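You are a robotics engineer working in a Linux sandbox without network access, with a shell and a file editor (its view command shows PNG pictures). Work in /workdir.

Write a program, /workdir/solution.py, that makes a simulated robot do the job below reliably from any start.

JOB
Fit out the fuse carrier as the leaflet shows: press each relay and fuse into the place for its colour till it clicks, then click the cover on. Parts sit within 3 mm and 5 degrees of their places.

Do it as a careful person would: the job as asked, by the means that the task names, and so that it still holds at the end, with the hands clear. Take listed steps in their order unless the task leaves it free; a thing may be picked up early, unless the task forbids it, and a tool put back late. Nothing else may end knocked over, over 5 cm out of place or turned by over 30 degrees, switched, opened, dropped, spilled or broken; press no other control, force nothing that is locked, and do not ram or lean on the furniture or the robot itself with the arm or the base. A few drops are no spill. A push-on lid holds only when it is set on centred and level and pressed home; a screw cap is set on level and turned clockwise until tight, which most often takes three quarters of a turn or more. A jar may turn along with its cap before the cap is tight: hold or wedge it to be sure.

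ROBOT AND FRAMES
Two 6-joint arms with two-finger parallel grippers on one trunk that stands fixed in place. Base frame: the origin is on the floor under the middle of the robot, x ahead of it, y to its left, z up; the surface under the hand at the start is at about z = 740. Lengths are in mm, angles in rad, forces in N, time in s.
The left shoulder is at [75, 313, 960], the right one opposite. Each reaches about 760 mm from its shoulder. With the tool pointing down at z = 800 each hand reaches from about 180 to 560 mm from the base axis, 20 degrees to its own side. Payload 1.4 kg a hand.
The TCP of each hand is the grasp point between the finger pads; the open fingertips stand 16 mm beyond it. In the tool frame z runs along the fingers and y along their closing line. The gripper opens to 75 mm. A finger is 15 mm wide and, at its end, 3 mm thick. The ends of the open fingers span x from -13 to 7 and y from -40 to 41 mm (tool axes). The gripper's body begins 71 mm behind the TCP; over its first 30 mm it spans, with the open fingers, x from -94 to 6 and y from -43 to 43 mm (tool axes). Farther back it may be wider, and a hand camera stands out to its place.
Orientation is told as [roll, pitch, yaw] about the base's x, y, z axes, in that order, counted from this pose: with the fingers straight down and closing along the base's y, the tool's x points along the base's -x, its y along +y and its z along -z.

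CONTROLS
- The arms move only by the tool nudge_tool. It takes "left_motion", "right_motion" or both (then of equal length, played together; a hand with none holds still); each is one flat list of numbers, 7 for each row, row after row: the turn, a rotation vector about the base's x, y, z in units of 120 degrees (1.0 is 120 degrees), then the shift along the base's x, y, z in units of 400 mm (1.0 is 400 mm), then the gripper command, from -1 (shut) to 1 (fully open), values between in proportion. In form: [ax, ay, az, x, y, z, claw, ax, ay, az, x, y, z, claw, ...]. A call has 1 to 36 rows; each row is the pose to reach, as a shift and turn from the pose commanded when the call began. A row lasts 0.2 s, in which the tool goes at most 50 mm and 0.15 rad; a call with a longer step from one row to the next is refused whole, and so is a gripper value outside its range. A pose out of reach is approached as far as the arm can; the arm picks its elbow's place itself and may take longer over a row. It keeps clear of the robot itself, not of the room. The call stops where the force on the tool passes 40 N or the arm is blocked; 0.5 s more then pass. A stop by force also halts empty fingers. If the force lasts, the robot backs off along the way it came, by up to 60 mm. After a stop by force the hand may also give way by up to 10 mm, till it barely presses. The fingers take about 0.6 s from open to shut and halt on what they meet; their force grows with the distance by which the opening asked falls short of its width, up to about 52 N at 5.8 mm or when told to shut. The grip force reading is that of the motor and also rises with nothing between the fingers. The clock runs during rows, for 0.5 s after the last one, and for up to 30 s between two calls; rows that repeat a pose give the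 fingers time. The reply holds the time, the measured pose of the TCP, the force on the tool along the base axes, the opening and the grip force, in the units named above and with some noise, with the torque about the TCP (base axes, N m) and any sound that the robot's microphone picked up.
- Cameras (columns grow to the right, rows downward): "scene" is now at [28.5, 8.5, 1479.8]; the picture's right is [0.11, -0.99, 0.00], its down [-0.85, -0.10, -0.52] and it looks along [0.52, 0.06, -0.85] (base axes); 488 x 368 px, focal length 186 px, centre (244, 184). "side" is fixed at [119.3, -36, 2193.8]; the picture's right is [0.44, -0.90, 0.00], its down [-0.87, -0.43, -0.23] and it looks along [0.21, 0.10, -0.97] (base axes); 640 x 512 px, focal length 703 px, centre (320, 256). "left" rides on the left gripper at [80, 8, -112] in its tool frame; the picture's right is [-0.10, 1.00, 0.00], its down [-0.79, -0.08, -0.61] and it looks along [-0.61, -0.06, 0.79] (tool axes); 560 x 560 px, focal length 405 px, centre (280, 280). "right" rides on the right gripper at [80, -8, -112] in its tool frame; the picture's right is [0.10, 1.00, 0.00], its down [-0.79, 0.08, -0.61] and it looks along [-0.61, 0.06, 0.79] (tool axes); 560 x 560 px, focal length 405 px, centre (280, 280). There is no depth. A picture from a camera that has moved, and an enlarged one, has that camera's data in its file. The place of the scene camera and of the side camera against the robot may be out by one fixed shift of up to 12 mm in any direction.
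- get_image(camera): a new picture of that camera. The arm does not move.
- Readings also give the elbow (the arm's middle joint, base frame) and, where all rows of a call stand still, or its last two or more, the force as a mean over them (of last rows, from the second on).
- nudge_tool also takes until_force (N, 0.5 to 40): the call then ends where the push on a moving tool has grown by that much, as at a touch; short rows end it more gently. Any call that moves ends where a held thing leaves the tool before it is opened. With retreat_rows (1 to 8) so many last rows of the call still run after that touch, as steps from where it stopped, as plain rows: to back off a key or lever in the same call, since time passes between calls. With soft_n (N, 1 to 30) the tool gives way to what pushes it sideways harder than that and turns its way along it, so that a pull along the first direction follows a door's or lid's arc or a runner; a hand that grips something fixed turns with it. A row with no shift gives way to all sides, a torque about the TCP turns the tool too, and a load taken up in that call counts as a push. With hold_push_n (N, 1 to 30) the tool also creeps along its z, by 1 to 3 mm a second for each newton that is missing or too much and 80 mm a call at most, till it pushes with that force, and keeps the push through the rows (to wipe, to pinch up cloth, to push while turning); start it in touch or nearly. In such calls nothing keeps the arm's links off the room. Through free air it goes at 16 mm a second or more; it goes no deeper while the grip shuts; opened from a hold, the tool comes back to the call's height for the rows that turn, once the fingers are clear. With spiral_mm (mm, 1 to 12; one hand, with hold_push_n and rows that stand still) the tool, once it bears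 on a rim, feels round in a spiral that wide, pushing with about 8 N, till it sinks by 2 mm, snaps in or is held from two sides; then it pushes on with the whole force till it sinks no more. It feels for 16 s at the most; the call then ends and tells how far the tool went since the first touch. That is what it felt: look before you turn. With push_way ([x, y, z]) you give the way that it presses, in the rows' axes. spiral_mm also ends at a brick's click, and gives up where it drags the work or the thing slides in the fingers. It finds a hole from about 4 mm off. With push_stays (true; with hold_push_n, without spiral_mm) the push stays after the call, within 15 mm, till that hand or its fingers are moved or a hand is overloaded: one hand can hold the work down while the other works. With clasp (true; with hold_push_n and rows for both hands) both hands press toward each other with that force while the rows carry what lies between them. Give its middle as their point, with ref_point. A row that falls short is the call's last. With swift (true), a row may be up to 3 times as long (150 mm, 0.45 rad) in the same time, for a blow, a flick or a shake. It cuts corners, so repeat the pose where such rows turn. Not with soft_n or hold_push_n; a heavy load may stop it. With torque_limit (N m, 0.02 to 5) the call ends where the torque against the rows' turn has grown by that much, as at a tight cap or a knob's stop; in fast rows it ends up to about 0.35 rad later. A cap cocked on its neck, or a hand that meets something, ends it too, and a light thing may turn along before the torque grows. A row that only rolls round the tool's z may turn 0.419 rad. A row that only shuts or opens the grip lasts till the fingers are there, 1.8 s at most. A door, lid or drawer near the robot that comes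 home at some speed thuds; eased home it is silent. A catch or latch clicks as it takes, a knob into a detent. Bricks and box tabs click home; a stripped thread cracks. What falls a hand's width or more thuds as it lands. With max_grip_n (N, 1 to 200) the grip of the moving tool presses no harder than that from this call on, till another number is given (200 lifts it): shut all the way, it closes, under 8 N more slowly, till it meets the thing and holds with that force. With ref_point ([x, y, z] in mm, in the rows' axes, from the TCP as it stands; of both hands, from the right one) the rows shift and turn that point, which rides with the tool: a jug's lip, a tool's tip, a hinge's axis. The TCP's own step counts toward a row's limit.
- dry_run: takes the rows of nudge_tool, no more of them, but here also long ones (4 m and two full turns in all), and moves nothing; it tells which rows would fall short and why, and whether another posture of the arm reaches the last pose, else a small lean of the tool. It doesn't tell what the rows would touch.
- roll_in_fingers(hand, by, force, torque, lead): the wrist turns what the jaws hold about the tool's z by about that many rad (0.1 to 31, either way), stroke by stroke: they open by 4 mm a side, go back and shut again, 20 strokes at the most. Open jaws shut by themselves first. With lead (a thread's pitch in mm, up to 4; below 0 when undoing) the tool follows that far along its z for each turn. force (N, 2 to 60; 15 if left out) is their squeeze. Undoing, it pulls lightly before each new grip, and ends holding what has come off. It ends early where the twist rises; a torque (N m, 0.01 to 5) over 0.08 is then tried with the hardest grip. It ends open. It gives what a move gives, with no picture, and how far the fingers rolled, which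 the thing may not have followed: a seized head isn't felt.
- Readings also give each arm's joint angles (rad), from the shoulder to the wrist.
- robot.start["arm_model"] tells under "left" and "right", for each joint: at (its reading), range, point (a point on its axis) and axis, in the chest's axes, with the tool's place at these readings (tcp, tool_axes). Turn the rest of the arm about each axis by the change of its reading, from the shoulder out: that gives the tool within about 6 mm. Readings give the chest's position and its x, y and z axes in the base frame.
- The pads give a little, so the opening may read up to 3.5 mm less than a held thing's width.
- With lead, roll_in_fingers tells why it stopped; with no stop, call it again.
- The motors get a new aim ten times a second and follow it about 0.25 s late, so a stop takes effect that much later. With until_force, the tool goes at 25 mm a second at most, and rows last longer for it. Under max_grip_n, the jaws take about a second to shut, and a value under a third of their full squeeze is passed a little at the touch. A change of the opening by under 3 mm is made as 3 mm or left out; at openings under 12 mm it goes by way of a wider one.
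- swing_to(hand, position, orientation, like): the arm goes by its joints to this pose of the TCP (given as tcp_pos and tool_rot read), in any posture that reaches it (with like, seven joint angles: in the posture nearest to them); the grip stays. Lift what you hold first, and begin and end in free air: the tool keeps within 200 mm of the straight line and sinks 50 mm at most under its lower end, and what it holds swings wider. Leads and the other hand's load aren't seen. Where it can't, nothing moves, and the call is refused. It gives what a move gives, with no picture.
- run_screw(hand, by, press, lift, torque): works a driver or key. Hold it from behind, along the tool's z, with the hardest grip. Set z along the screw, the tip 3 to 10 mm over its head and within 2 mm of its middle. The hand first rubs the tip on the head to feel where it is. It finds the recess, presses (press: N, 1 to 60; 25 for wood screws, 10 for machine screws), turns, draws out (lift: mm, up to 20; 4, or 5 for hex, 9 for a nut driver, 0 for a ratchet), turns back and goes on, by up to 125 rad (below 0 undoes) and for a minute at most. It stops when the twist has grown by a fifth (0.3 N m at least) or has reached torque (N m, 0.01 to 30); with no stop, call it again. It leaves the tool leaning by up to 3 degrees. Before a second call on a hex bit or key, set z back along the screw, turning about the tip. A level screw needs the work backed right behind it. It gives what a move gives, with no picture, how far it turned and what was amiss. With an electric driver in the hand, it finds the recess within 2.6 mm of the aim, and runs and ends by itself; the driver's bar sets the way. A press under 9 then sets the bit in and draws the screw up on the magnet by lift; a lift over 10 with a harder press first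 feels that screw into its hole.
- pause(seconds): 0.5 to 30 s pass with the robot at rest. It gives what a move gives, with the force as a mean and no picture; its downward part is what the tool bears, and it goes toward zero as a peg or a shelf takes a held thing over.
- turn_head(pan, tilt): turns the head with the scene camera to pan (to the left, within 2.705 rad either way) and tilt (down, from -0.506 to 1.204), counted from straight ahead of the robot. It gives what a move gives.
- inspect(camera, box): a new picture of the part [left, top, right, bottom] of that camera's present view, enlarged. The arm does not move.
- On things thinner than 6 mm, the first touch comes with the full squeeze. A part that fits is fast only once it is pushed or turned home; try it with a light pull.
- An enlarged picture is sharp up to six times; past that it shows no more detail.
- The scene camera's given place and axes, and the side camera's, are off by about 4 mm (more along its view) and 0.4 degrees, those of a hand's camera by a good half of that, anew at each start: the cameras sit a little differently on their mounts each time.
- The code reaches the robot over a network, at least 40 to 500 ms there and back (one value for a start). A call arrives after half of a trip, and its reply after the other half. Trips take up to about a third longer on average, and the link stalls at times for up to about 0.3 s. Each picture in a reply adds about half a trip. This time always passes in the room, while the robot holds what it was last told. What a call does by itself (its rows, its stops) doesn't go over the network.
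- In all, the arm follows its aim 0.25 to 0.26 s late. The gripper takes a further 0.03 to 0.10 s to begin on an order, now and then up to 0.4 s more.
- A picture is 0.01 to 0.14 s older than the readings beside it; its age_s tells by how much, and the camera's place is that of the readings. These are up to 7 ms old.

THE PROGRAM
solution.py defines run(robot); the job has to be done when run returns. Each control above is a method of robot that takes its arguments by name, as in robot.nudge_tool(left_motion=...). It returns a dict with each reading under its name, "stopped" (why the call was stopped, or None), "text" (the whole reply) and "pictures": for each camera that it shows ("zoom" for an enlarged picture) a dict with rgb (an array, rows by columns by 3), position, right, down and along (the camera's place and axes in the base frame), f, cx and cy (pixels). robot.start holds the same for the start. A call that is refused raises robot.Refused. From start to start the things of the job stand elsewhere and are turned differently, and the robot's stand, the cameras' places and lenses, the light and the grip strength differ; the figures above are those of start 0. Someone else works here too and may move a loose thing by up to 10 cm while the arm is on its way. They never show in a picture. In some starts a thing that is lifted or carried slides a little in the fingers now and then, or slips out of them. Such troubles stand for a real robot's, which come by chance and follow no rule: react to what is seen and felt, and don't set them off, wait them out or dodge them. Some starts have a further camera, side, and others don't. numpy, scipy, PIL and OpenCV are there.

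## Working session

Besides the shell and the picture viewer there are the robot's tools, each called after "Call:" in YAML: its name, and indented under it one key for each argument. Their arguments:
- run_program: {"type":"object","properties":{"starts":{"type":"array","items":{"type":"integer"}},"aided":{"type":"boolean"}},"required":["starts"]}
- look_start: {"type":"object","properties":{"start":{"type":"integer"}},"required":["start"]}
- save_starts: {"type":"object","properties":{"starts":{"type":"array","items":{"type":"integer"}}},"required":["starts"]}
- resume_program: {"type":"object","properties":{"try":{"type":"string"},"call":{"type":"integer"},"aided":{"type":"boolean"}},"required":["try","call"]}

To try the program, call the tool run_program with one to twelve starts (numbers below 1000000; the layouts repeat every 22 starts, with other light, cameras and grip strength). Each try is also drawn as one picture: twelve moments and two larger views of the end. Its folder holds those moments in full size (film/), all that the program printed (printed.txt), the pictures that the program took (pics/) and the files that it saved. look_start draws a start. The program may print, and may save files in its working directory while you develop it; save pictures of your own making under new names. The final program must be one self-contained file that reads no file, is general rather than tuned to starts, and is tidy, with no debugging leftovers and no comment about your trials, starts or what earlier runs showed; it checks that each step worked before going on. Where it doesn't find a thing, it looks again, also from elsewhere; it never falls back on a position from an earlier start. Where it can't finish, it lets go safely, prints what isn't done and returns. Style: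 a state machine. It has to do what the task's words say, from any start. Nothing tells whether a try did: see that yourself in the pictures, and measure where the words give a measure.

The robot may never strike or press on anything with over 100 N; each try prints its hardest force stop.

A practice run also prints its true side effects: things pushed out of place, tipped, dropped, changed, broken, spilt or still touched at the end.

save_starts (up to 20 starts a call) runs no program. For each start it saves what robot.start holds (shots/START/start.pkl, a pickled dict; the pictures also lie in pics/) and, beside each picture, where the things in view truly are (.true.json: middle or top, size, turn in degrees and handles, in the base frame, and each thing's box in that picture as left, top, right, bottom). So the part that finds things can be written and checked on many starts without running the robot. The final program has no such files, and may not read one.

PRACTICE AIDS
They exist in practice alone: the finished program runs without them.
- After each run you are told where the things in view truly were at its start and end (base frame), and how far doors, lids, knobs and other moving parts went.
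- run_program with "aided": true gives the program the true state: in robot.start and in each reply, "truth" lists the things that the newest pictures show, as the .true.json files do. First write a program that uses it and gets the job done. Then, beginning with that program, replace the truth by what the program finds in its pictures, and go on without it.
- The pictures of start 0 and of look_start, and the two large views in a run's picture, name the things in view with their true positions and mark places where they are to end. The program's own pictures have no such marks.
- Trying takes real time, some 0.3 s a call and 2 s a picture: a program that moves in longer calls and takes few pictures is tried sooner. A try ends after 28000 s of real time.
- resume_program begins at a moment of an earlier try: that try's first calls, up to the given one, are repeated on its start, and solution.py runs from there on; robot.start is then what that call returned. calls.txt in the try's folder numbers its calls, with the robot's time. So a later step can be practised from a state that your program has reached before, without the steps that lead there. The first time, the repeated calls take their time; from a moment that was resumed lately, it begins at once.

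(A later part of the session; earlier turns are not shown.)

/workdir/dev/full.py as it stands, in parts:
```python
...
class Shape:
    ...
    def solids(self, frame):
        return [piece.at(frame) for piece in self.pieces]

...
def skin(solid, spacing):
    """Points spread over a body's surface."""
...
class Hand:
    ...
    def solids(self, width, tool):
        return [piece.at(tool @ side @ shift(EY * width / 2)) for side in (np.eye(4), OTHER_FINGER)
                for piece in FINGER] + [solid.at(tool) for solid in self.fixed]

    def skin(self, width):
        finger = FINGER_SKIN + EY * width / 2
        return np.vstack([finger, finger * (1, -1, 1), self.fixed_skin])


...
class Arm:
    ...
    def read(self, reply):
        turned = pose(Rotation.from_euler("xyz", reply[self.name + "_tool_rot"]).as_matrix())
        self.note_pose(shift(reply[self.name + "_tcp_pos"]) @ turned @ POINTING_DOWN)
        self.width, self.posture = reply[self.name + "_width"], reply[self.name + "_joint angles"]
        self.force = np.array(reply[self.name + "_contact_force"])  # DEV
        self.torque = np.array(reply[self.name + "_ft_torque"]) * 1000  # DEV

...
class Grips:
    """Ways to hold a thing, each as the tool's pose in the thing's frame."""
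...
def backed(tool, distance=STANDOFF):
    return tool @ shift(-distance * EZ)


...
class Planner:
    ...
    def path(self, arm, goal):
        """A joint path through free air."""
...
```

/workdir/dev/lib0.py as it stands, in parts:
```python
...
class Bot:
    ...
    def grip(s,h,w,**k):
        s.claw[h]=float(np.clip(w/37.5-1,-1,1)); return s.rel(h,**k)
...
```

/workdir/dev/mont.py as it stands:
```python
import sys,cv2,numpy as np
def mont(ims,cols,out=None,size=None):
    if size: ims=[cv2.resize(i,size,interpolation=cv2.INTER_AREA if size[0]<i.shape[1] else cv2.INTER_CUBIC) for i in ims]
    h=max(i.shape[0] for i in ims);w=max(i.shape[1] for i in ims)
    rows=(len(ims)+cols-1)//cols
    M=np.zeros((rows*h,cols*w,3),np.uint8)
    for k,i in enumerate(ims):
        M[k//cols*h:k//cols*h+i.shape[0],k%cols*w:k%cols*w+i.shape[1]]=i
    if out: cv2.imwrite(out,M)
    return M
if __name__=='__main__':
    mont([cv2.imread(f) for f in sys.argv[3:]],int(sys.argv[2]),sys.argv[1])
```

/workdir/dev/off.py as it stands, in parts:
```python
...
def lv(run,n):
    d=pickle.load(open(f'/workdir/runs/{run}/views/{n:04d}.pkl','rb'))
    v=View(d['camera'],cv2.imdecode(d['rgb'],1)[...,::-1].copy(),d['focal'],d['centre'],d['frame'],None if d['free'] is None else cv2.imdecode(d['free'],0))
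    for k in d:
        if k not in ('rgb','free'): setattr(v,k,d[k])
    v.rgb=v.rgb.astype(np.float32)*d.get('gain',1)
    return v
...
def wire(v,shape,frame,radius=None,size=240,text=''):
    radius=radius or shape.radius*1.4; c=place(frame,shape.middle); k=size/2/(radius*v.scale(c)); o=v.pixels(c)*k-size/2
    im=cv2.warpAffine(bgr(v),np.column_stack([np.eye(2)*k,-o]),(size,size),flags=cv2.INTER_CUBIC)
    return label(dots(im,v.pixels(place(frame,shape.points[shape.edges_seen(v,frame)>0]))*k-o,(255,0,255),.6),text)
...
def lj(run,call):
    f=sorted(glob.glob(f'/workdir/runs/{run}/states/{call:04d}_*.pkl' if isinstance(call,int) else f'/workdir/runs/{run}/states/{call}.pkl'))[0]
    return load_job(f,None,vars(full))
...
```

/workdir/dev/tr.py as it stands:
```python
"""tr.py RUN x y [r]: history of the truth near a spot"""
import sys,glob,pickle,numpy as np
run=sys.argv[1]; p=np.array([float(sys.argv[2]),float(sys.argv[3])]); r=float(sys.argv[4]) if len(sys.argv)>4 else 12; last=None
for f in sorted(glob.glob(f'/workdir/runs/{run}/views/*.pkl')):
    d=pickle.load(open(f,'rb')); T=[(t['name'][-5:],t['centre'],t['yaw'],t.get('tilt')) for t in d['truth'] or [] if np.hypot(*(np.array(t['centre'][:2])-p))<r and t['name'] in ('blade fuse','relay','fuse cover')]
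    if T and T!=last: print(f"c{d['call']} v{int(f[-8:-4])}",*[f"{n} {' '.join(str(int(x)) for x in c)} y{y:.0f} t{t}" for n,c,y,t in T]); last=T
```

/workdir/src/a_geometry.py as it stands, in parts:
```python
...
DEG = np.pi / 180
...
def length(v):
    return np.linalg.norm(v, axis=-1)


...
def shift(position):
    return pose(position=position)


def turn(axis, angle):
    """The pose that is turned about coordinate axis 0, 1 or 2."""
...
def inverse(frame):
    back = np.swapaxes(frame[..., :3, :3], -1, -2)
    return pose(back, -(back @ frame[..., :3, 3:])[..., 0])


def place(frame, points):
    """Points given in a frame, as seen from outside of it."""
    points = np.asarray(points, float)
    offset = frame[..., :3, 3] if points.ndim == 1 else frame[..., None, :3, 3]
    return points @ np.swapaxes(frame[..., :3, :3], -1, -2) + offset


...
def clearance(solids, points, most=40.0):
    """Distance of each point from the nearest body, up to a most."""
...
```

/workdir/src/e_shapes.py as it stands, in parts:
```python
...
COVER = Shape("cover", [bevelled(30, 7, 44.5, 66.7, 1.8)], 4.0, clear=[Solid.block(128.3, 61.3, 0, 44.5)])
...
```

View /workdir/runs/029_start20/film.png

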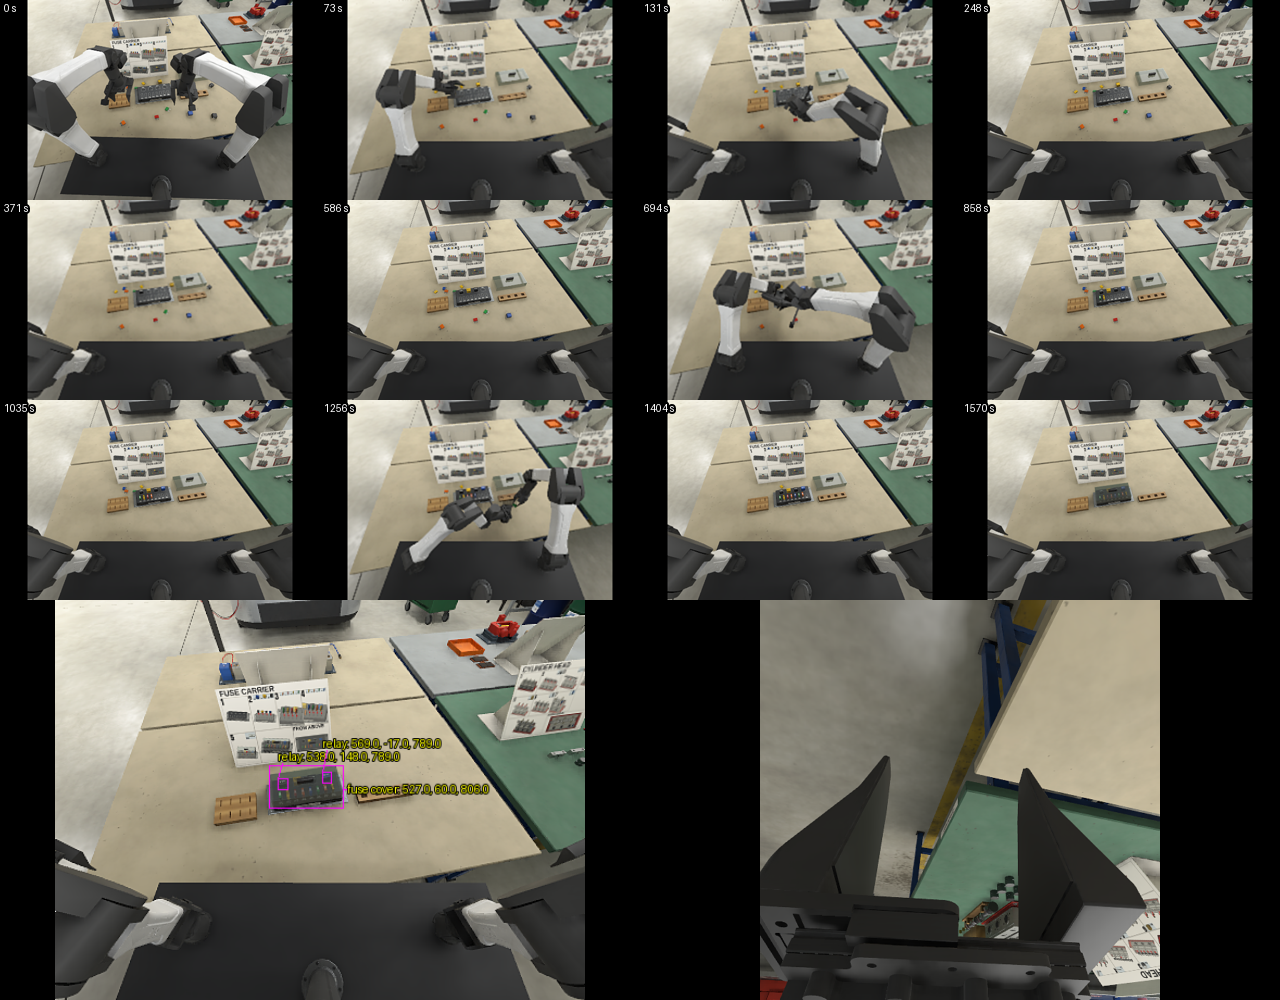

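```bash
cd /workdir && cat dev/lg; dev/lg 029_start19 445 497 | cut -c1-190; dev/lg 029_start19 545 598 | cut -c1-190
```

```text
#!/bin/bash
# lg RUN [from-call] [to-call]
awk -v a=${2:-0} -v b=${3:-999999} '{c=substr($1,2)+0} c>=a && c<=b' /workdir/runs/$1/log.txt | grep -v -E "  found|  no |  path|  carrier|  examined|stops so far" | cut -c1-220
c449 v99 531s STATE DECIDE F2 t=808
c450 v100 532s   hold right 7.80 0.64 0.93 0.73 [ 3.86 0.26 6.51 -0.29 0. -0.25]
c450 v100 532s   held [0] [-51.35] [0.22] [ 0.21 -8.99 16.95] 2.53
c450 v100 532s STATE SET_IN F2 t=808
c454 v101 540s   hold right 7.80 0.80 0.86 0.73 [ 0.76 0.16 0.55 -0.39 0. 0.27]
c456 v102 542s   settle [-0.98 0.31 1.44]
c457 v102 543s   settle [-0.88 0.43 0.53]
c458 v102 544s   landed 1.41 [-0.56 0.47 10.59] [0.2 0.4 1.2]
c459 v102 546s   borne 6.26 [ 0.35 -0.25 5.74] [-1.3 -3.8 1. ]
c459 v102 546s STATE PRESS F2 t=827
c460 v102 551s   push 22.00 0 [-1.68 -0.69 1.2 -0.37 0.29 0.17] [-3.8 -3.5 1.2]
c461 v102 556s   push 32.00 0 [-1.08 -0.8 1.47 -0.46 0.12 0.13] [-3.5 -2.2 1.1]
c462 v102 562s   push 42.00 0 [-3.93 0.72 -3.25 0.03 1.45 0.61] [-3.4 -4.2 0.4]
c463 v103 563s   hold right 7.80 0.51 0.78 0.64 [-3.37 -0.12 -3.19 -0.03 -0. -0.1 ]
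c466 v104 566s STATE CHECK F2 t=852
c468 v106 567s   sits F2 False 0.68 0.94 1.00 [-0.11 0.1 -0.44 -0.04 -0.35 -0.29]
c471 v107 571s   sits F2 False 0.73 0.97 1.00 [-0.01 0.02 0.76 -0.72 -2.94 0.15]
c471 v107 571s STATE PRESS_AGAIN F2 t=861
c474 v107 575s   settle [ 1.02 -1.2 0.75]
c475 v107 576s   settle [-0.78 -0.43 1.25]
c477 v107 581s   TEXT heard: snap
c477 v107 581s   push 22.00 1 [-1.24 -1.43 -0.8 -0.04 0.35 -0.31] [0.8 0.1 0.3]
c479 v107 582s STATE CHECK F2 t=882
c481 v109 584s   sits F2 True 0.88 0.93 1.00 [-0.14 0.15 0.08 0.4 0. -0.07]
c481 v109 584s STATE CHOOSE F2 t=882
c496 v111 593s STATE APPROACH F3 t=889
c496 v111 594s   reach left red [600.07 223.74 745.32] 41.00 [75.]
c545 v120 660s   hold right 7.80 0.73 0.89 0.69 [ 0.18 0.3 6.32 -0.45 0. 0.12]
c545 v120 660s   held [0] [-44.99] [0.22] [ 0.14 -7.23 17.82] 2.17
c545 v120 660s STATE SET_IN F3 t=992
c549 v121 668s   hold right 7.80 0.76 0.82 0.69 [ 0.07 0.18 0.35 -0.59 -0. -0.14]
c551 v122 670s   settle [ 1.82 -0.49 0.55]
c552 v122 671s   settle [ 0.41 -2.28 -1.41]
c553 v122 672s   settle [ 0.4 -0.75 -0.37]
c554 v122 674s   landed -0.41 [ 3.36 2.15 12.41] [-0.7 -0.2 2.9]
c556 v123 676s   hold right 7.80 0.76 0.84 0.69 [-0.31 -0.05 0.08 -0.12 0. -0.06]
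c558 v124 678s   settle [ 1.26 -1.23 -2.95]
c559 v124 679s   settle [1.92 0.22 4.28]
c560 v124 681s   settle [ 0.68 -1. -1.17]
c561 v124 682s   landed 1.82 [-0.09 -0.99 10.18] [0. 1. 2.]
c562 v124 685s   borne 3.50 [-0.27 -1.54 8.5 ] [-2.7 -2.6 0.8]
c563 v124 688s   borne 7.27 [ 0.24 -1.79 4.73] [-1.5 -1.5 1.5]
c563 v124 688s STATE PRESS F3 t=1028
c564 v124 693s   push 22.00 0 [-1.59 -1.85 0.5 -0.65 0.38 -0. ] [-4. -3.9 2.1]
c565 v124 699s   push 32.00 0 [-3.16 -0.82 0.95 -0.28 0.84 0.43] [ 0.4 -0.5 -3.5]
c566 v124 705s   push 42.00 0 [-2.51 -1.61 -4.72 -0.62 0.8 0.21] [-3.1 -3.1 0.8]
c567 v125 706s   hold right 7.80 0.58 0.63 0.59 [-3.54 -0.01 -3.29 -0.07 0. -0.07]
c570 v126 710s STATE CHECK F3 t=1051
c572 v128 711s   sits F3 False 0.72 0.91 1.00 [-0.15 0.16 -0.77 -0.13 0.42 -0.02]
c575 v129 715s   sits F3 False 0.60 0.85 1.00 [ 0. -0.01 -1.83 -2.22 -0.12 -0.92]
c575 v129 715s STATE PRESS_AGAIN F3 t=1061
c578 v129 719s   settle [ 0.19 -0.84 0.5 ]
c580 v129 724s   TEXT heard: snap
c580 v129 724s   push 22.00 1 [ 2.42 -0.67 -0.72 0.04 -0.39 -0.27] [-0.6 -0.3 0.4]
c582 v129 726s STATE CHECK F3 t=1081
c584 v131 727s   sits F3 True 0.86 0.89 1.00 [-0.01 0.08 -0.44 0.06 0.01 -0.26]
c584 v131 727s STATE CHOOSE F3 t=1081
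```

```bash
cd /workdir && dev/lg 029_start19 428 449 | cut -c1-190; dev/lg 029_start19 527 545 | cut -c1-190; grep -E "tips|calibrated" runs/029_start19/log.txt | cut -c1-300
```

```text
c428 v95 501s   settle [ 2.69 -0.36 1.62]
c429 v95 501s   settle [-1.54 -2.33 -2.3 ]
c430 v95 502s   at grasp [ 2.78 1.06 1.06 0.34 -0.49 -0.3 ] [-0.3 -0.2 0.2] 1.05
c432 v95 504s STATE DECIDE F2 t=773
c433 v96 505s   hold left 27.90 0.82 0.97 0.87 [-0.67 -0.14 0.22 0.12 0. -0.18]
c433 v96 505s   held [1] [89.9] [0.33] [ 1.97 -0.17 7.99] inf
c433 v96 506s   handover 5.31 [3.77 3.84 3.97]
c433 v96 506s STATE HAND_OVER F2 t=773
c438 v97 517s   hold left 27.90 0.86 0.96 0.87 [-0.17 -0.03 0.17 0.09 0. 0.11]
c439 v98 518s   taker sees 0.80 0.96 0.28 [ 0.02 1.3 1.24 0.15 -0.07 -0.14]
c440 v98 519s   settle [-0.39 -0.57 -0.89]
c441 v99 520s   taker sees 0.81 0.95 0.27 [-0.03 -0.12 0.37 0.12 -0.07 -0.12]
c442 v99 521s   settle [-5.86 1.27 4.88]
c443 v99 523s   settle [-5.71 1.35 4.6 ]
c444 v99 524s   settle [-5.18 1.53 3.33]
c449 v99 531s STATE DECIDE F2 t=808
c527 v116 629s   hold left 28.10 0.84 0.93 0.85 [-0.45 -0.18 -0. -0.02 0.01 0.16]
c527 v116 629s   held [1] [89.91] [0.42] [ 2.56 -0.15 9.74] inf
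c527 v116 630s   handover 4.13 [3.01 3.01 3.09]
c527 v116 630s STATE HAND_OVER F3 t=954
c532 v117 643s   hold left 28.10 0.85 0.92 0.85 [-0.07 -0. 0.1 -0.03 0.01 -0.04]
c533 v118 644s   taker sees 0.83 0.96 0.34 [ 0.02 -1.76 1.91 -0.04 -0.06 0.01]
c534 v118 645s   settle [-0.88 -0.29 -1.18]
c535 v118 647s   settle [-0.2 0.41 0.38]
c536 v119 647s   taker sees 0.81 0.95 0.33 [-0.19 -0.1 0.22 -0.14 -0.11 0.09]
c537 v119 649s   settle [-0.75 -1.53 5.4 ]
c538 v119 650s   settle [-0.94 -1.34 5.47]
c539 v119 652s   settle [-0.52 -1.08 4.6 ]
c544 v119 659s STATE DECIDE F3 t=992
c545 v120 660s   hold right 7.80 0.73 0.89 0.69 [ 0.18 0.3 6.32 -0.45 0. 0.12]
c545 v120 660s   held [0] [-44.99] [0.22] [ 0.14 -7.23 17.82] 2.17
c545 v120 660s STATE SET_IN F3 t=992
c61 v17 87s tips [ 7.72 -1.87 11.97] [ 7.07 0.17 16.65]
c100 v29 134s tips [11.37 1.07 11.76] [ 6.84 -0.05 12.75]
c102 v29 138s calibrated [472.27 145.8 780.82] [(array([-0.43,  0.52, -0.55,  5.03,  3.77,  2.25]), array([ 1.86, -1.09,  2.3 ])), (array([ 0.53, -0.31,  0.35, -0.23,  0.53, -2.16]), array([-1.36,  1.82,  4.46]))]
```

```bash
cd /workdir && dev/lg 029_start15 790 850 | grep -v settle | cut -c1-150; dev/lg 029_start20 520 580 | grep -v settle | cut -c1-150
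```

```text
c790 v161 906s   hold right 7.90 0.69 0.87 0.74 [-0.05 0. 0.06 -0.02 -0. 0.04]
c795 v162 912s   landed 0.40 [-1.61 4.02 11.6 ] [-1.4 -2.2 1.2]
c797 v163 915s   hold right 7.90 0.69 0.87 0.74 [-0.05 0.02 0.09 -0. -0. 0.02]
c802 v164 921s   landed 0.88 [-3.43 3.76 11.12] [-0.1 0.1 0.8]
c804 v165 923s   hold right 7.90 0.70 0.87 0.74 [-0.03 -0.01 0.09 0.04 -0. -0. ]
c809 v166 930s   landed 2.08 [-3.71 2.23 9.92] [-1.2 -0.4 1.3]
c811 v167 932s   hold right 7.90 0.71 0.87 0.74 [-0.04 -0. -0.06 0.02 -0. 0.01]
c816 v168 939s   landed 0.21 [-0.29 1.66 11.79] [-1.7 -1.9 -0.6]
c817 v168 941s   borne 1.16 [ 5.33 -0.1 10.84] [ 0.1 -1.7 2.2]
c819 v169 944s   hold right 7.90 0.70 0.87 0.74 [ 0. -0.01 0.14 0.03 -0. 0. ]
c824 v170 950s   landed 2.25 [ 1.68 -0.14 9.75] [-0.6 -2.3 1.2]
c825 v170 953s   borne 7.49 [ 2.19 -0.52 4.51] [ 1.7 -1. -1.1]
c825 v170 953s STATE PRESS F5 t=1320
c826 v170 958s   TEXT heard: snap
c826 v170 958s   push 22.00 1 [ 5.01 -3.58 -1.66 -0.37 -0.26 -0.93] [-1.7 -4.8 1.7]
c828 v170 960s STATE CHECK F5 t=1330
c830 v172 961s   sits F5 True 0.74 0.94 0.93 [ 0.23 0.1 1.36 -0.06 -0.02 0.21]
c830 v172 961s STATE CHOOSE F5 t=1330
c848 v174 973s STATE APPROACH F6 t=1338
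c848 v174 973s   reach left green [397.73 332.01 746.7 ] 35.00 [-90.]
c523 v111 581s STATE DECIDE F2 t=782
c524 v112 581s   hold right 8.10 0.64 0.89 0.70 [-0.05 0.09 6.13 -0.25 0. 0.17]
c524 v112 581s   held [0] [-37.17] [0.24] [ 0. -6.8 17.6] 1.81
c524 v112 581s STATE SET_IN F2 t=782
c528 v113 586s   hold right 8.10 0.77 0.87 0.69 [ 0.29 -0.13 0.34 -0.05 -0. 0.06]
c531 v114 589s   landed -1.90 [ 1.28 1.91 13.9 ] [ 0. -0.1 1.5]
c532 v114 591s   borne -1.28 [ 2.89 1.79 13.28] [-3.1 -3.9 2.7]
c534 v115 592s   hold right 8.10 0.77 0.88 0.67 [-0.37 -0.13 0.03 0.06 0. 0.07]
c537 v116 596s   landed -1.38 [ 1.55 1.47 13.38] [-2.9 -2.7 1.9]
c538 v116 599s   borne -1.72 [ 3.62 1.77 13.72] [0.9 0.9 2.7]
c540 v117 601s   hold right 8.10 0.69 0.87 0.68 [-0.05 -0.06 0.08 0.04 0. 0.14]
c545 v118 606s   landed -1.14 [ 0.32 1.17 13.14] [1.2 1.4 2. ]
c546 v118 608s   borne -0.79 [ 1.18 2.18 12.79] [-2.1 -2. 3.3]
c548 v119 609s   hold right 8.10 0.72 0.84 0.75 [ 2.94 -0.13 -2.89 -0.2 -0. 0.11]
c553 v120 614s   landed -2.06 [ 0.64 0.7 14.06] [0.7 1.6 1.1]
c554 v120 616s   borne -1.70 [ 2.46 2.68 13.7 ] [-2.2 -2.3 2.7]
c556 v121 618s   hold right 8.10 0.80 0.87 0.70 [-2.7 0.13 3.33 0.17 0. 0.01]
c561 v122 623s   landed -1.22 [-0.19 0.44 13.22] [0.7 1.2 0.4]
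c562 v122 625s   borne -1.27 [ 3.21 4.29 13.27] [-1.4 -0.7 1.6]
c564 v123 626s   hold right 8.10 0.80 0.88 0.70 [-0.02 -0. 0.22 0.1 0. -0.03]
c567 v124 629s   landed -0.17 [ 0.65 0.06 12.17] [-0.4 1.4 1.1]
c568 v124 631s   borne 5.10 [-0.24 -0.26 6.9 ] [-2.6 -3.7 -0.5]
c568 v124 631s STATE PRESS F2 t=842
c569 v124 635s   TEXT heard: snap
c569 v124 635s   push 22.00 1 [ 0.3 -0.9 1.1 -0.13 -0.27 -0.23] [-1.2 -1.9 -0.1]
c571 v124 637s STATE CHECK F2 t=850
c573 v126 638s   sits F2 True 0.80 0.97 1.00 [-0.08 0.06 0.38 -0.19 -1.29 -0.27]
c573 v126 638s STATE CHOOSE F2 t=850
```

```bash
cd /workdir/dev && cat > w3.py <<'E'
from off import *
import os,re
np.set_printoptions(precision=1)
rows=[]
for d in sorted(glob.glob('/workdir/runs/02[5-9]*')):
    run=os.path.basename(d); L=open(d+'/log.txt').read().split('\n')
    for i,l in enumerate(L):
        if 'STATE HAND_OVER' in l:
            j=next((k for k in range(i+1,len(L)) if 'STATE' in L[k]),None)
            if j is None or 'DECIDE' not in L[j]: continue
            st=[x for x in L[i:j] if 'settle' in x][-1]; miss=np.array(st.split('[')[1].strip(' ]').split(),float)
            h=[x for x in L[j:j+4] if '  hold' in x]
            if not h: continue
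            off=np.array(h[0].split('[')[1].strip(' ]').split(),float)
            try: job=lj(run,f'{int(l.split()[0][1:]):04d}_HAND_OVER')
            except Exception as e: continue
            g=job.holder; r=job.reach; shape=g.part.shape
            held=Grips(shape,inverse(g.hold)[None]); tk=Grips(shape,r.grip[None])
            giving=g.hand.solids(held.width[0],held.tools[0])
            gap=clearance(giving,place(np.array([backed(r.grip,x) for x in (0,32)]),r.arm.hand.skin(r.opening))).min()
            gap2=clearance(giving,place(np.array([backed(r.grip,x) for x in range(0,33,2)]),r.arm.hand.skin(r.opening))).min()
            gap3=min(clearance(r.arm.hand.solids(r.opening,backed(r.grip,x)),place(held.tools[0],g.hand.skin(held.width[0]))).min() for x in range(0,33,4))
            rows.append((length(miss),run,l.split()[0],shape.name,round(held.angle[0]/DEG),held.axis[0],round(tk.angle[0]/DEG),np.round([gap,gap2,gap3],1),miss,off[:3]))
rows.sort(key=lambda r:-r[0]); print(len(rows))
for r in rows[:14]: print(*r[1:])
print('by gap'); rows.sort(key=lambda r:r[7][1:].min())
for r in rows[:14]: print(*r[1:])
E
python w3.py
```

```text
215
025_start6 c1054 fuse 90 1 -38 [2.8 2.7 2.8] [4.5 7.8 0.5] [6.4 0.4 7.4]
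029_start19 c433 fuse 90 1 -53 [0.3 0.2 0.2] [-5.2  1.5  3.3] [3.9 0.3 6.5]
029_start20 c506 fuse 75 1 -38 [1.5 0.8 0.7] [-2.4 -1.9  5. ] [-0.1  0.1  6.1]
029_start15 c760 fuse 90 1 -45 [1.9 1.9 1.9] [ 4.6 -1.6 -0.7] [ 3.8  0.1 -2.9]
029_start19 c527 fuse 90 1 -45 [0.9 0.9 0.9] [-0.5 -1.1  4.6] [0.2 0.3 6.3]
029_start17 c672 fuse 90 1 -23 [5.2 5.2 5.3] [2.6 0.6 2.9] [-0.3  0.2  0. ]
029_start18 c854 fuse 82 1 -30 [4.2 4.  4.2] [ 2.4 -0.3  2.5] [ 1.2 -0.   1. ]
028_start7 c625 fuse 90 1 -30 [6.  5.4 5.8] [2.6 1.8 0.9] [-0.1  0.1 -0. ]
026_start2 c129 relay 75 0 -15 [4.3 4.3 5.2] [-1.9  1.6 -1.9] [-0.8 -0.4 -0.4]
025_start10 c558 fuse 90 1 -23 [5.2 5.2 5.5] [0.6 2.6 1.4] [-0.6 -0.3 -0. ]
029_start19 c715 fuse 90 1 -15 [4.8 4.8 5. ] [2.4 0.5 1.3] [-0.8 -0.1 -0.2]
025_start10 c627 fuse 90 1 -30 [5.5 5.2 5.5] [-0.5  1.8 -2. ] [ 0.1 -0.3  0.1]
029_start16 c912 fuse 90 1 -30 [5.7 5.2 5.5] [1.6 2.1 0.1] [-0.3 -0.2 -0.3]
026_start0 c731 fuse 90 1 -8 [5.2 5.2 5.2] [1.9 0.3 1.7] [ 0.4  0.1 -0.1]
by gap
029_start19 c433 fuse 90 1 -53 [0.3 0.2 0.2] [-5.2  1.5  3.3] [3.9 0.3 6.5]
029_start20 c506 fuse 75 1 -38 [1.5 0.8 0.7] [-2.4 -1.9  5. ] [-0.1  0.1  6.1]
029_start19 c527 fuse 90 1 -45 [0.9 0.9 0.9] [-0.5 -1.1  4.6] [0.2 0.3 6.3]
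028_start12 c917 fuse 60 1 -23 [1.5 1.4 1. ] [-0.7 -0.   0.1] [-0.  -0.   0.3]
025_start5 c966 fuse 67 1 -38 [1.8 1.3 1.1] [0.7 0.5 0.1] [ 0.8 -0.2  0.3]
028_start13 c508 fuse 75 1 -38 [2.1 1.3 1.1] [0.4 0.2 0.1] [-0.2  0.1 -0. ]
025_start5 c98 relay 82 0 -38 [2.3 1.3 1.6] [ 0.9 -0.2 -0. ] [-0.2 -0.  -0.1]
025_start6 c361 relay 75 0 -30 [1.8 1.6 2.7] [ 0.9 -0.1  1.4] [ 0.5  0.3 -0. ]
029_start16 c836 fuse 60 1 -23 [1.6 1.6 2.4] [-0.2 -0.2  0.5] [ 0.5 -0.4  0.1]
029_start20 c977 fuse 60 1 -23 [1.7 1.7 2.3] [-0.4  0.1  1.1] [-0.3  0.1 -0.4]
025_start5 c368 fuse 60 1 -23 [1.8 1.8 2.6] [-0.5 -0.2 -0.6] [ 0.5 -0.2  0.6]
029_start15 c760 fuse 90 1 -45 [1.9 1.9 1.9] [ 4.6 -1.6 -0.7] [ 3.8  0.1 -2.9]
025_start5 c589 fuse 60 1 -23 [1.9 1.9 3.1] [0.  1.7 0.4] [-0.3  0.2 -0.1]
029_start18 c293 relay 90 0 -45 [2. 2. 2.] [ 0.9  0.4 -0.3] [-0.5 -0.1 -0.2]
```

```bash
cd /workdir && dev/lg 029_start15 1132 1270 | grep -v settle | cut -c1-170 | head -60; python dev/tr.py 029_start15 687 -144 120 | tail -20
```

```text
c1132 v235 1383s STATE APPROACH cover t=1791
c1132 v235 1383s   reach right dark [ 693.9 -138.69 794.32] 26.00 [-60.]
c1135 v236 1387s   seen 0.62 0.43 0.58 [-1.4 -3.92 2.08 -0.02 0.06 -1.22] 1.89
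c1135 v236 1387s STATE GRASP cover t=1810
c1142 v236 1395s   at grasp [ 6.6 -5.14 11.58 0.87 -2.03 -0.7 ] [ 0.5 -0.8 2.1] 6.03
c1142 v236 1395s SETBACK the fingers don't get down round the thing
c1142 v236 1395s STATE RECOVER cover t=1824
c1144 v236 1396s STATE CHOOSE cover t=1828
c1162 v238 1406s STATE APPROACH cover t=1834
c1162 v238 1406s   reach right dark [ 692.91 -142.91 794.32] 26.00 [-54.]
c1165 v239 1410s   seen 0.52 0.74 0.57 [11.25 19.45 1.4 0.12 -0.15 2.05] 0.94
c1165 v239 1410s   reach right dark [ 703.97 -123.29 794.32] 26.00 [-60.]
c1168 v240 1412s SETBACK the thing isn't where it was
c1168 v240 1412s STATE RECOVER cover t=1851
c1168 v240 1412s STATE CHOOSE cover t=1851
c1186 v242 1422s STATE SEARCH cover t=1858
c1247 v259 1479s STATE APPROACH cover t=1978
c1247 v259 1479s   reach right dark [ 709.08 -120.89 794.32] 26.00 [-66.]
c1250 v260 1485s   seen 0.73 0.35 0.57 [-11.78 -13.25 -0.42 -0.11 0.03 -1.87] -0.76
c1250 v260 1485s   reach right dark [ 698.04 -134.7 794.32] 26.00 [-54.]
c1253 v261 1487s   seen 0.45 0.92 0.61 [ 8.79 20.58 1.8 0.17 -0.15 3.52] 1.31
c1253 v261 1487s   reach right dark [ 706.48 -113.84 794.32] 26.00 [-60.]
c1256 v262 1489s   seen 0.54 0.56 0.56 [-3.3 -0.58 1.59 0.2 0.05 1.87] 1.18
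c1256 v262 1489s STATE GRASP cover t=1992
c1262 v262 1493s   at grasp [ 1.28 -2.73 -0.75 0.14 0.33 -0.42] [-3.3 0.6 0. ] 1.04
c1264 v262 1495s STATE DECIDE cover t=2006
c1265 v263 1496s   hold right 13.70 0.71 0.81 0.47 [-0.02 -0.36 -0.01 0.1 -0.01 -0.35]
c1265 v263 1496s   held [1] [-59.93] [0.98] [-12.41 0.06 51.84] inf
c1265 v263 1496s STATE PUT_DOWN cover t=2006
c1265 v263 1496s   put down -0.51 0.07 0.22
c1269 v263 1504s   laid [ 3.41 -2.47 1.53 -0.12 0.13 -0.74] [318. -10. 738.72]
c9 v1 cover 687 -144 773 y54 t0
c1147 v237 cover 703 -126 773 y54 t0
c1265 v263 cover 698 -133 795 y56 t2
```

```bash
cd /workdir/dev && cat ../src/e_shapes.py | sed -n 1,75p; cat > w4.py <<'E'
from off import *
run='029_start15'; ims=[]
for n in (236,239,240,260,261,262):
    v=lv(run,n); cov=[t for t in v.truth if 'cover' in t['name']][0]
    f=shift((*cov['centre'][:2],740))@turn(2,cov['yaw']*DEG)
    ims.append(wire(v,COVER,f,150,420,n))
cv2.imwrite('/workdir/v/m1.png',np.vstack([np.hstack(ims[:3]),np.hstack(ims[3:])]))
E
python w4.py
```

```text
# ------------------------------------------------------ shapes and their edges
# A part's frame lies in the middle of its underside and is upright when the part is seated.

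def bevelled(half_x, half_y, low, high, bevel):
    half = np.array([half_x, half_y, (high - low) / 2])
    return Solid.around(np.vstack([CUBE * (half - bevel * (1 - axis)) for axis in np.eye(3)]) + EZ * (low + high) / 2)


def blade(x, y, half_width, reach):
    outline = [corners((-0.5, 0.5), (-half_width, half_width), (0, 1.7 - reach)),
               corners((-0.3, 0.3), (1.3 - half_width, half_width - 1.3), -reach)]
    return Solid.around(np.vstack(outline) + (x, y, 0))


class Shape:
    """A rigid thing made of convex pieces, with points along their edges. The first piece is its body."""

    def __init__(self, name, pieces, spacing=2.0, clear=()):
        self.name, self.pieces, self.body = name, pieces + list(clear), pieces[0]
        self.opaque, self.spacing = pieces, spacing
        self.corners = np.vstack([piece.corners for piece in self.pieces])
        self.low, self.high = self.body.corners.min(0), self.body.corners.max(0)
        self.middle = (self.low + self.high) / 2
        self.radius = length(self.corners - self.middle).max()
        rows = []
        for index, piece in enumerate(self.pieces):
            hull = ConvexHull(piece.corners)
            for face, neighbours in enumerate(hull.neighbors):
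                for corner, other in enumerate(neighbours):
                    sides = hull.equations[[face, other], :3]
                    start, end = piece.corners[np.delete(hull.simplices[face], corner)]
                    count = int(length(end - start) / spacing) if length(end - start) > 3 else 0
                    if face < other and sides[0] @ sides[1] < 0.95:
                        rows += [np.r_[start + (end - start) * (i + 0.5) / count, unit(end - start), sides.ravel(), index]
                                 for i in range(count)]
        rows = np.array(rows)
        self.points, self.directions = rows[:, :3], rows[:, 3:6]
        self.sides, self.owners = rows[:, 6:12].reshape(-1, 2, 3), rows[:, 12]

    def solids(self, frame):
        return [piece.at(frame) for piece in self.pieces]

    def edges_seen(self, view, frame):
        """What each edge point is worth: most on the outline, less on a crease, nothing where hidden."""
        eye = place(inverse(frame), view.eye)
        sight = unit(eye - self.points)
        facing = (np.einsum("nk,nsk->ns", sight, self.sides) > 0).sum(1)
        worth = np.array([0, 1, 0.3])[facing] * np.sqrt(1.0001 - (sight * self.directions).sum(1) ** 2)
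        for index, piece in enumerate(self.opaque[:2]):
            others = np.flatnonzero((worth > 0) & (self.owners != index))
            worth[others[piece.hides(self.points[others], eye, -0.05)]] = 0
        return worth

    def resting(self, frame, level):
        """The same pose, raised or lowered till the thing bears on a level."""
        return shift(vectors(z=level - place(frame, self.corners)[..., 2].min(-1))) @ frame


FUSE = Shape("fuse", [bevelled(4.5, 14.5, 0, 22, 1.2)] + [blade(0, y, 4.05, 12) for y in (-8.5, 8.5)])
RELAY = Shape("relay", [bevelled(15, 12, 2.5, 27.9, 1.5), Solid.block(15, 11.9, 0, 2.5)]
              + [blade(x, y, 3.3, 11.1) for x, y in ((-9.5, 0), (9.5, 0), (0, -6.5), (0, 6.5))])
COVER = Shape("cover", [bevelled(30, 7, 44.5, 66.7, 1.8)], 4.0, clear=[Solid.block(128.3, 61.3, 0, 44.5)])
RACKS = [Shape("fuse rack", [Solid.block(75, 56, 0, 20)], 6.0), Shape("relay rack", [Solid.block(110, 24, 0, 20)], 6.0)]
PAGE = shift(2 * EZ) @ turn(0, 60 * DEG)   # the leaflet's face, from the middle of its lower edge
LEAFLET = Shape("leaflet", [Solid.around(corners((-210, 210), (0, 300), (-1, 0))).at(PAGE)], 12.0)
LEAFLET_STAND = Solid.around(np.vstack([LEAFLET.corners, corners((-210, 210), (0, 195), 0)]))
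PLAN = Shape("plan", [Solid.block(68.5, 30.8, -0.1, 0)], 4.0)   # the leaflet's picture from above
PLAN_ON_LEAFLET, PLAN_SCALE = PAGE @ shift((125.3, 63.6, 0)), 0.443
# The ways in which each thing can lie on a level, the most usual first.
RESTS = {FUSE: [turn(1, np.pi / 2), turn(0, np.pi / 2), turn(0, np.pi), np.eye(4)],
         RELAY: [turn(0, np.pi / 2), turn(1, np.pi / 2), turn(0, np.pi), np.eye(4)]}
```

View /workdir/v/m1.png

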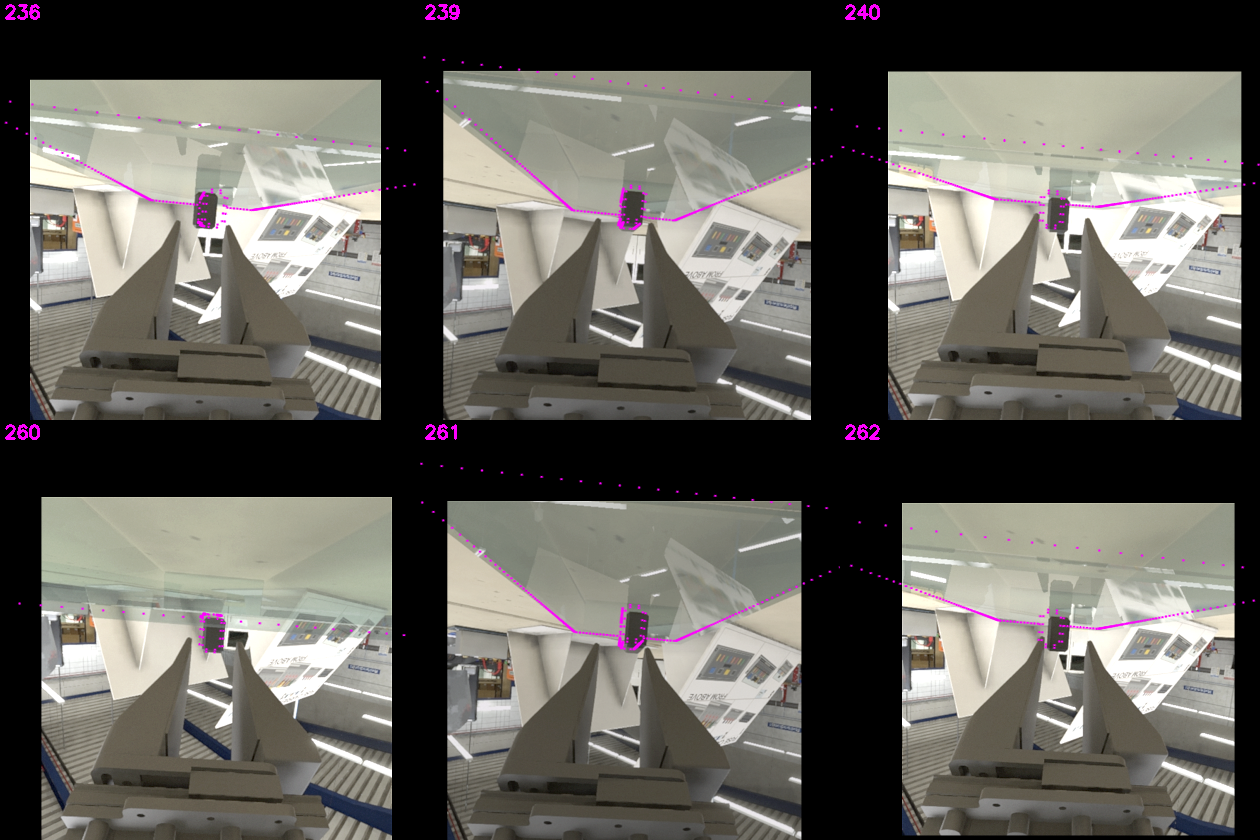

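```bash
cd /workdir && awk '{c=substr($1,2)+0} c>=1135 && c<=1247' runs/029_start15/log.txt | grep -E "settle|examined|cover|gone" | grep -v STATE | cut -c1-150; echo; dev/lg 029_start16 617 845 | grep -v -E "settle|STATE (RECOVER|CHOOSE|DECIDE)" | cut -c1-150
```

```text
c1135 v236 1387s   examined 91.16 0.62 0.43 0.58
c1136 v236 1388s   settle [ 1.96 -5.94 4.87]
c1137 v236 1389s   settle [ 3.94 -6.99 4. ]
c1138 v236 1390s   settle [ 5.12 -7.34 4.06]
c1139 v236 1391s   settle [ 2.34 -4.54 3.25]
c1165 v239 1410s   examined 109.72 0.52 0.74 0.57
c1168 v240 1412s   examined 44.81 0.48 0.21 0.56
c1186 v242 1421s   no cover dark [ 709.89 -121.37 794.32] 246.43 0.82 0.86 1.00
c1247 v259 1478s   found cover dark [ 709.08 -120.89 794.32] 206.92 0.77 0.95 0.57

c617 v135 638s STATE APPROACH F5 t=851
c617 v135 639s   reach right blue [623.36 -46.89 747.04] 0.00 [39.82]
c620 v136 644s   seen 0.52 0.45 0.53 [-70.92 -9.47 45.99 -22.5 29.8 -55.12] 39.94
c620 v136 644s   reach left blue [539.5 -61.65 795.51] 41.00 [15.]
c625 v137 652s   seen 0.91 0.45 0.36 [ 8.11 3.33 -18.05 0.56 -38.25 1.12] 39.82
c625 v137 652s   reach right blue [554.48 -57.98 785.04] 41.00 [67.5]
c630 v138 659s   seen 0.67 0.45 0.58 [-2.63 -0.47 8.33 -0.24 39.81 -2.03] 39.67
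c630 v138 659s   reach left blue [541.41 -58.42 795.59] 41.00 [15.]
c635 v139 667s   seen 0.78 0.45 0.49 [ 1.91 0.25 -11.02 0.47 -22.18 0.92] 39.80
c635 v139 667s SETBACK the thing's pose stays unclear
c655 v141 679s STATE APPROACH F5 t=916
c655 v141 679s   reach left blue [547.11 -57.96 787.88] 41.00 [22.5]
c658 v142 684s   seen 0.61 0.45 0.22 [ 1.09 0.87 0.08 -1.28 0.55 -2.92] 39.68
c658 v142 684s STATE GRASP F5 t=928
c663 v142 688s   at grasp [-0.27 -2.03 1.07 -0.35 -0.27 0.13] [-1.6 1.4 0.6] 0.79
c667 v142 693s SETBACK the thing doesn't come up
c687 v144 706s STATE SEARCH F5 t=953
c695 v146 720s STATE APPROACH F5 t=978
c695 v146 721s   reach right blue [624.25 -47.01 746.34] 0.00 [19.5]
c698 v147 726s SETBACK the thing is hidden from here
c718 v149 738s STATE APPROACH F5 t=998
c718 v149 738s   reach right blue [624.25 -47.01 746.34] 0.00 [54.59]
c721 v150 743s   seen 0.81 0.85 1.00 [ 1.55 -1.14 2.24 -0.61 5.12 0.2 ] 0.54
c721 v150 743s   reach right blue [623.91 -48.37 747.76] 0.00 [51.59]
c724 v151 745s   seen 0.81 0.85 1.00 [-0.17 0.11 0.87 -0.08 0.05 0.01] 0.85
c724 v151 745s STATE DRAG F5 t=1011
c749 v153 762s gone fuse blue [ 612.76 -182.14 747.78] 0.01 0.01 1.00
c749 v153 763s STATE SEARCH F5 t=1034
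c757 v155 775s STATE APPROACH F5 t=1054
c757 v155 775s   reach right blue [624.28 -50.14 746.55] 0.00 [55.28]
c760 v156 781s   seen 0.78 0.88 0.91 [ 1.72 -0.72 1.95 2.69 5.43 0.11] 0.56
c760 v156 783s   reach right blue [623.99 -49.86 747.72] 0.00 [54.42]
c763 v157 786s   seen 0.80 0.88 0.92 [-0.37 -0.06 0. -0.04 0.17 -0.01] -0.04
c763 v157 786s STATE DRAG F5 t=1070
c788 v159 803s gone fuse blue [ 646.43 -170.27 747.75] 0.01 0.01 1.00
c788 v159 804s STATE SEARCH F5 t=1094
c791 v160 811s STATE APPROACH F5 t=1105
c791 v160 811s   reach right blue [629.75 -61.27 745.04] 0.00 [57.9]
c796 v161 820s   seen 0.75 0.85 1.00 [-0.36 -4.17 -0.28 0.22 -0.14 -0.3 ] -0.32
c796 v161 820s STATE DRAG F5 t=1121
c819 v163 836s gone fuse blue [ 629.68 -194.23 745.04] 0.21 0.52 1.00
c819 v163 838s STATE APPROACH F5 t=1142
c819 v163 838s   reach right blue [ 631.41 -185.84 745.04] 41.00 [60.]
c822 v164 842s   seen 0.89 0.85 1.00 [ 0.32 -0.87 -0.34 -0.2 -0.23 0. ] -0.41
c822 v164 842s STATE GRASP F5 t=1153
c827 v164 845s   at grasp [-1.27 -0.08 -0.99 0.13 0.06 -0.01] [-2.7 0.3 0.5] -0.42
c830 v165 848s   hold right 28.10 0.89 0.73 0.88 [ 0.38 0.09 0.13 0.12 -0. 0.06]
c830 v165 848s   held [1] [59.94] [0.3] [0.68 0.11 9.71] inf
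c830 v165 852s   handover 4.72 [2.94 2.98 3.04]
c830 v165 852s STATE HAND_OVER F5 t=1164
c832 v165 858s SETBACK no clear path
c833 v166 859s   hold right 28.10 0.90 0.85 0.88 [ 0.03 -0.02 -0.03 0.03 0. 0.06]
c833 v166 859s   held [1] [59.94] [0.3] [0.69 0.11 9.67] inf
c833 v166 863s   handover 4.91 [2.94 2.97 3.05]
c833 v166 863s STATE HAND_OVER F5 t=1172
c835 v166 867s SETBACK no clear path
c836 v167 868s   hold right 28.10 0.89 0.70 0.88 [-0.02 -0. 0.01 -0.03 0.01 0.06]
c836 v167 868s   held [1] [59.94] [0.3] [0.69 0.11 9.69] inf
c836 v167 873s   handover 4.65 [2.95 2.97 3.05]
c836 v167 873s STATE HAND_OVER F5 t=1180
c841 v168 883s   hold right 28.10 0.90 0.51 0.53 [ 0.03 -0.01 -0.02 -0.03 0. -0.04]
c842 v169 884s   taker sees 0.85 0.95 0.36 [-1.54 -1.97 -0. 0.06 0.08 0.19]
c844 v170 886s   taker sees 0.85 0.94 0.33 [-0.1 -0.05 -0.37 -0.02 -0.05 -0.07]
```

```bash
cd /workdir/dev && cat > w5.py <<'E'
import glob,os
for d in sorted(glob.glob('/workdir/runs/02[5-9]*')):
    L=open(d+'/log.txt').read().split('\n')
    for i,l in enumerate(L):
        if '  examined' in l:
            w=l.split(); sc,su,fi,sh=map(float,w[4:8])
            if fi<0.56 and su>0.35:
                r=[x for x in L[:i] if '  reach' in x][-1].split()
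                nx=[x.split(None,3)[3][:60] for x in L[i+1:i+12] if 'seen' in x or 'SETBACK' in x or ' hold' in x][:2]
                print(os.path.basename(d),w[0],w[1],r[5],sc,su,fi,sh,nx)
E
python w5.py | cut -c1-200; grep -E "  path" /workdir/runs/029_start16/log.txt | awk '{c=substr($1,2)+0} c>=830 && c<=840'
```

```text
025_start6 c435 v103 blue 29.69 0.73 0.46 0.8 ['seen 0.73 0.46 0.80 [ 0.25 -0.02 -1.3 -0.44 3.35 -0.88] -2.1', 'hold right 29.10 0.78 0.32 0.93 [ 0.78 0.07 -0.54 -0.03 -0.0']
025_start6 c824 v179 yellow 27.57 0.75 0.52 0.94 ['seen 0.75 0.52 0.94 [-5.9 -6.6 -0.78 -0.77 0.36 -1.93] -1.60', 'SETBACK the thing is out of reach']
025_start6 c1209 v251 green 24.42 0.85 0.42 0.72 ['seen 0.85 0.42 0.72 [10.94 6.65 -0.31 -0.46 -0.24 -0.16] -0.', 'seen 0.80 0.92 0.98 [-0.19 -1.25 -0.67 -0.2 0.33 0.26] -0.76']
026_start0 c180 v47 yellow 55.38 0.77 0.49 1.0 ['seen 0.77 0.49 1.00 [ 3.06 -1.45 -2.5 -5.47 -0.11 -5.28] -1.', 'hold right 29.00 0.80 0.08 0.89 [ 0.25 0.29 0.13 0.04 -0.01 ']
026_start2 c346 v79 blue 41.75 0.77 0.45 1.0 ['seen 0.77 0.45 1.00 [ 2.53 2.1 -1.15 0.46 -0.62 0.05] -1.29', 'hold right 29.10 0.81 0.38 0.89 [ 0.93 0.21 0.95 -0.09 -0. 0']
028_start13 c886 v191 yellow 45.81 0.91 0.54 1.0 ['seen 0.91 0.54 1.00 [-0.72 0.26 1.09 -0. -0.38 -0.12] 0.98', 'hold left 27.90 0.83 0.43 0.86 [-1.56 -0.16 -0.8 -0.34 0.01 ']
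028_start13 c1043 v230 dark 75.89 0.84 0.45 0.53 ['seen 0.84 0.45 0.53 [-0.34 2.19 -0.11 0.15 0.31 0.01] 29.88', 'hold left 13.80 0.86 0.96 0.44 [-0.9 -0.61 -0.52 0.41 0.03 0']
029_start15 c1018 v206 yellow 1.54 0.42 0.45 0.93 ['seen 0.42 0.45 0.93 [ -0.23 -35.82 -0.24 97.48 -26.52 63.49]', 'seen 0.72 0.45 0.27 [-19.85 -23.28 4. 0.03 -0.05 -0.28] 3.98']
029_start15 c1021 v207 yellow 5.84 0.72 0.45 0.27 ['seen 0.72 0.45 0.27 [-19.85 -23.28 4. 0.03 -0.05 -0.28] 3.98', 'SETBACK the thing is out of reach']
029_start15 c1135 v236 dark 91.16 0.62 0.43 0.58 ['seen 0.62 0.43 0.58 [-1.4 -3.92 2.08 -0.02 0.06 -1.22] 1.89', "SETBACK the fingers don't get down round the thing"]
029_start15 c1168 v240 dark 44.81 0.48 0.21 0.56 ["SETBACK the thing isn't where it was"]
029_start15 c1250 v260 dark 30.16 0.73 0.35 0.57 ['seen 0.73 0.35 0.57 [-11.78 -13.25 -0.42 -0.11 0.03 -1.87] -', 'seen 0.45 0.92 0.61 [ 8.79 20.58 1.8 0.17 -0.15 3.52] 1.31']
029_start16 c620 v136 blue 3.21 0.52 0.45 0.53 ['seen 0.52 0.45 0.53 [-70.92 -9.47 45.99 -22.5 29.8 -55.12] 3', 'seen 0.91 0.45 0.36 [ 8.11 3.33 -18.05 0.56 -38.25 1.12] 39.']
029_start16 c625 v137 blue 11.97 0.91 0.45 0.36 ['seen 0.91 0.45 0.36 [ 8.11 3.33 -18.05 0.56 -38.25 1.12] 39.', 'seen 0.67 0.45 0.58 [-2.63 -0.47 8.33 -0.24 39.81 -2.03] 39.']
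029_start16 c630 v138 blue 7.28 0.67 0.45 0.58 ['seen 0.67 0.45 0.58 [-2.63 -0.47 8.33 -0.24 39.81 -2.03] 39.', 'seen 0.78 0.45 0.49 [ 1.91 0.25 -11.02 0.47 -22.18 0.92] 39.']
029_start16 c635 v139 blue 10.13 0.78 0.45 0.49 ['seen 0.78 0.45 0.49 [ 1.91 0.25 -11.02 0.47 -22.18 0.92] 39.', "SETBACK the thing's pose stays unclear"]
029_start16 c658 v142 blue 2.81 0.61 0.45 0.22 ['seen 0.61 0.45 0.22 [ 1.09 0.87 0.08 -1.28 0.55 -2.92] 39.68', "SETBACK the thing doesn't come up"]
c830 v165 852s   path right 1 -11.50
c832 v165 858s   path left 1 11.94
c833 v166 863s   path right 1 -11.50
c835 v166 867s   path left 4 10.96
c836 v167 873s   path right 1 -8.14
c838 v167 877s   path left 4 -1.47
```

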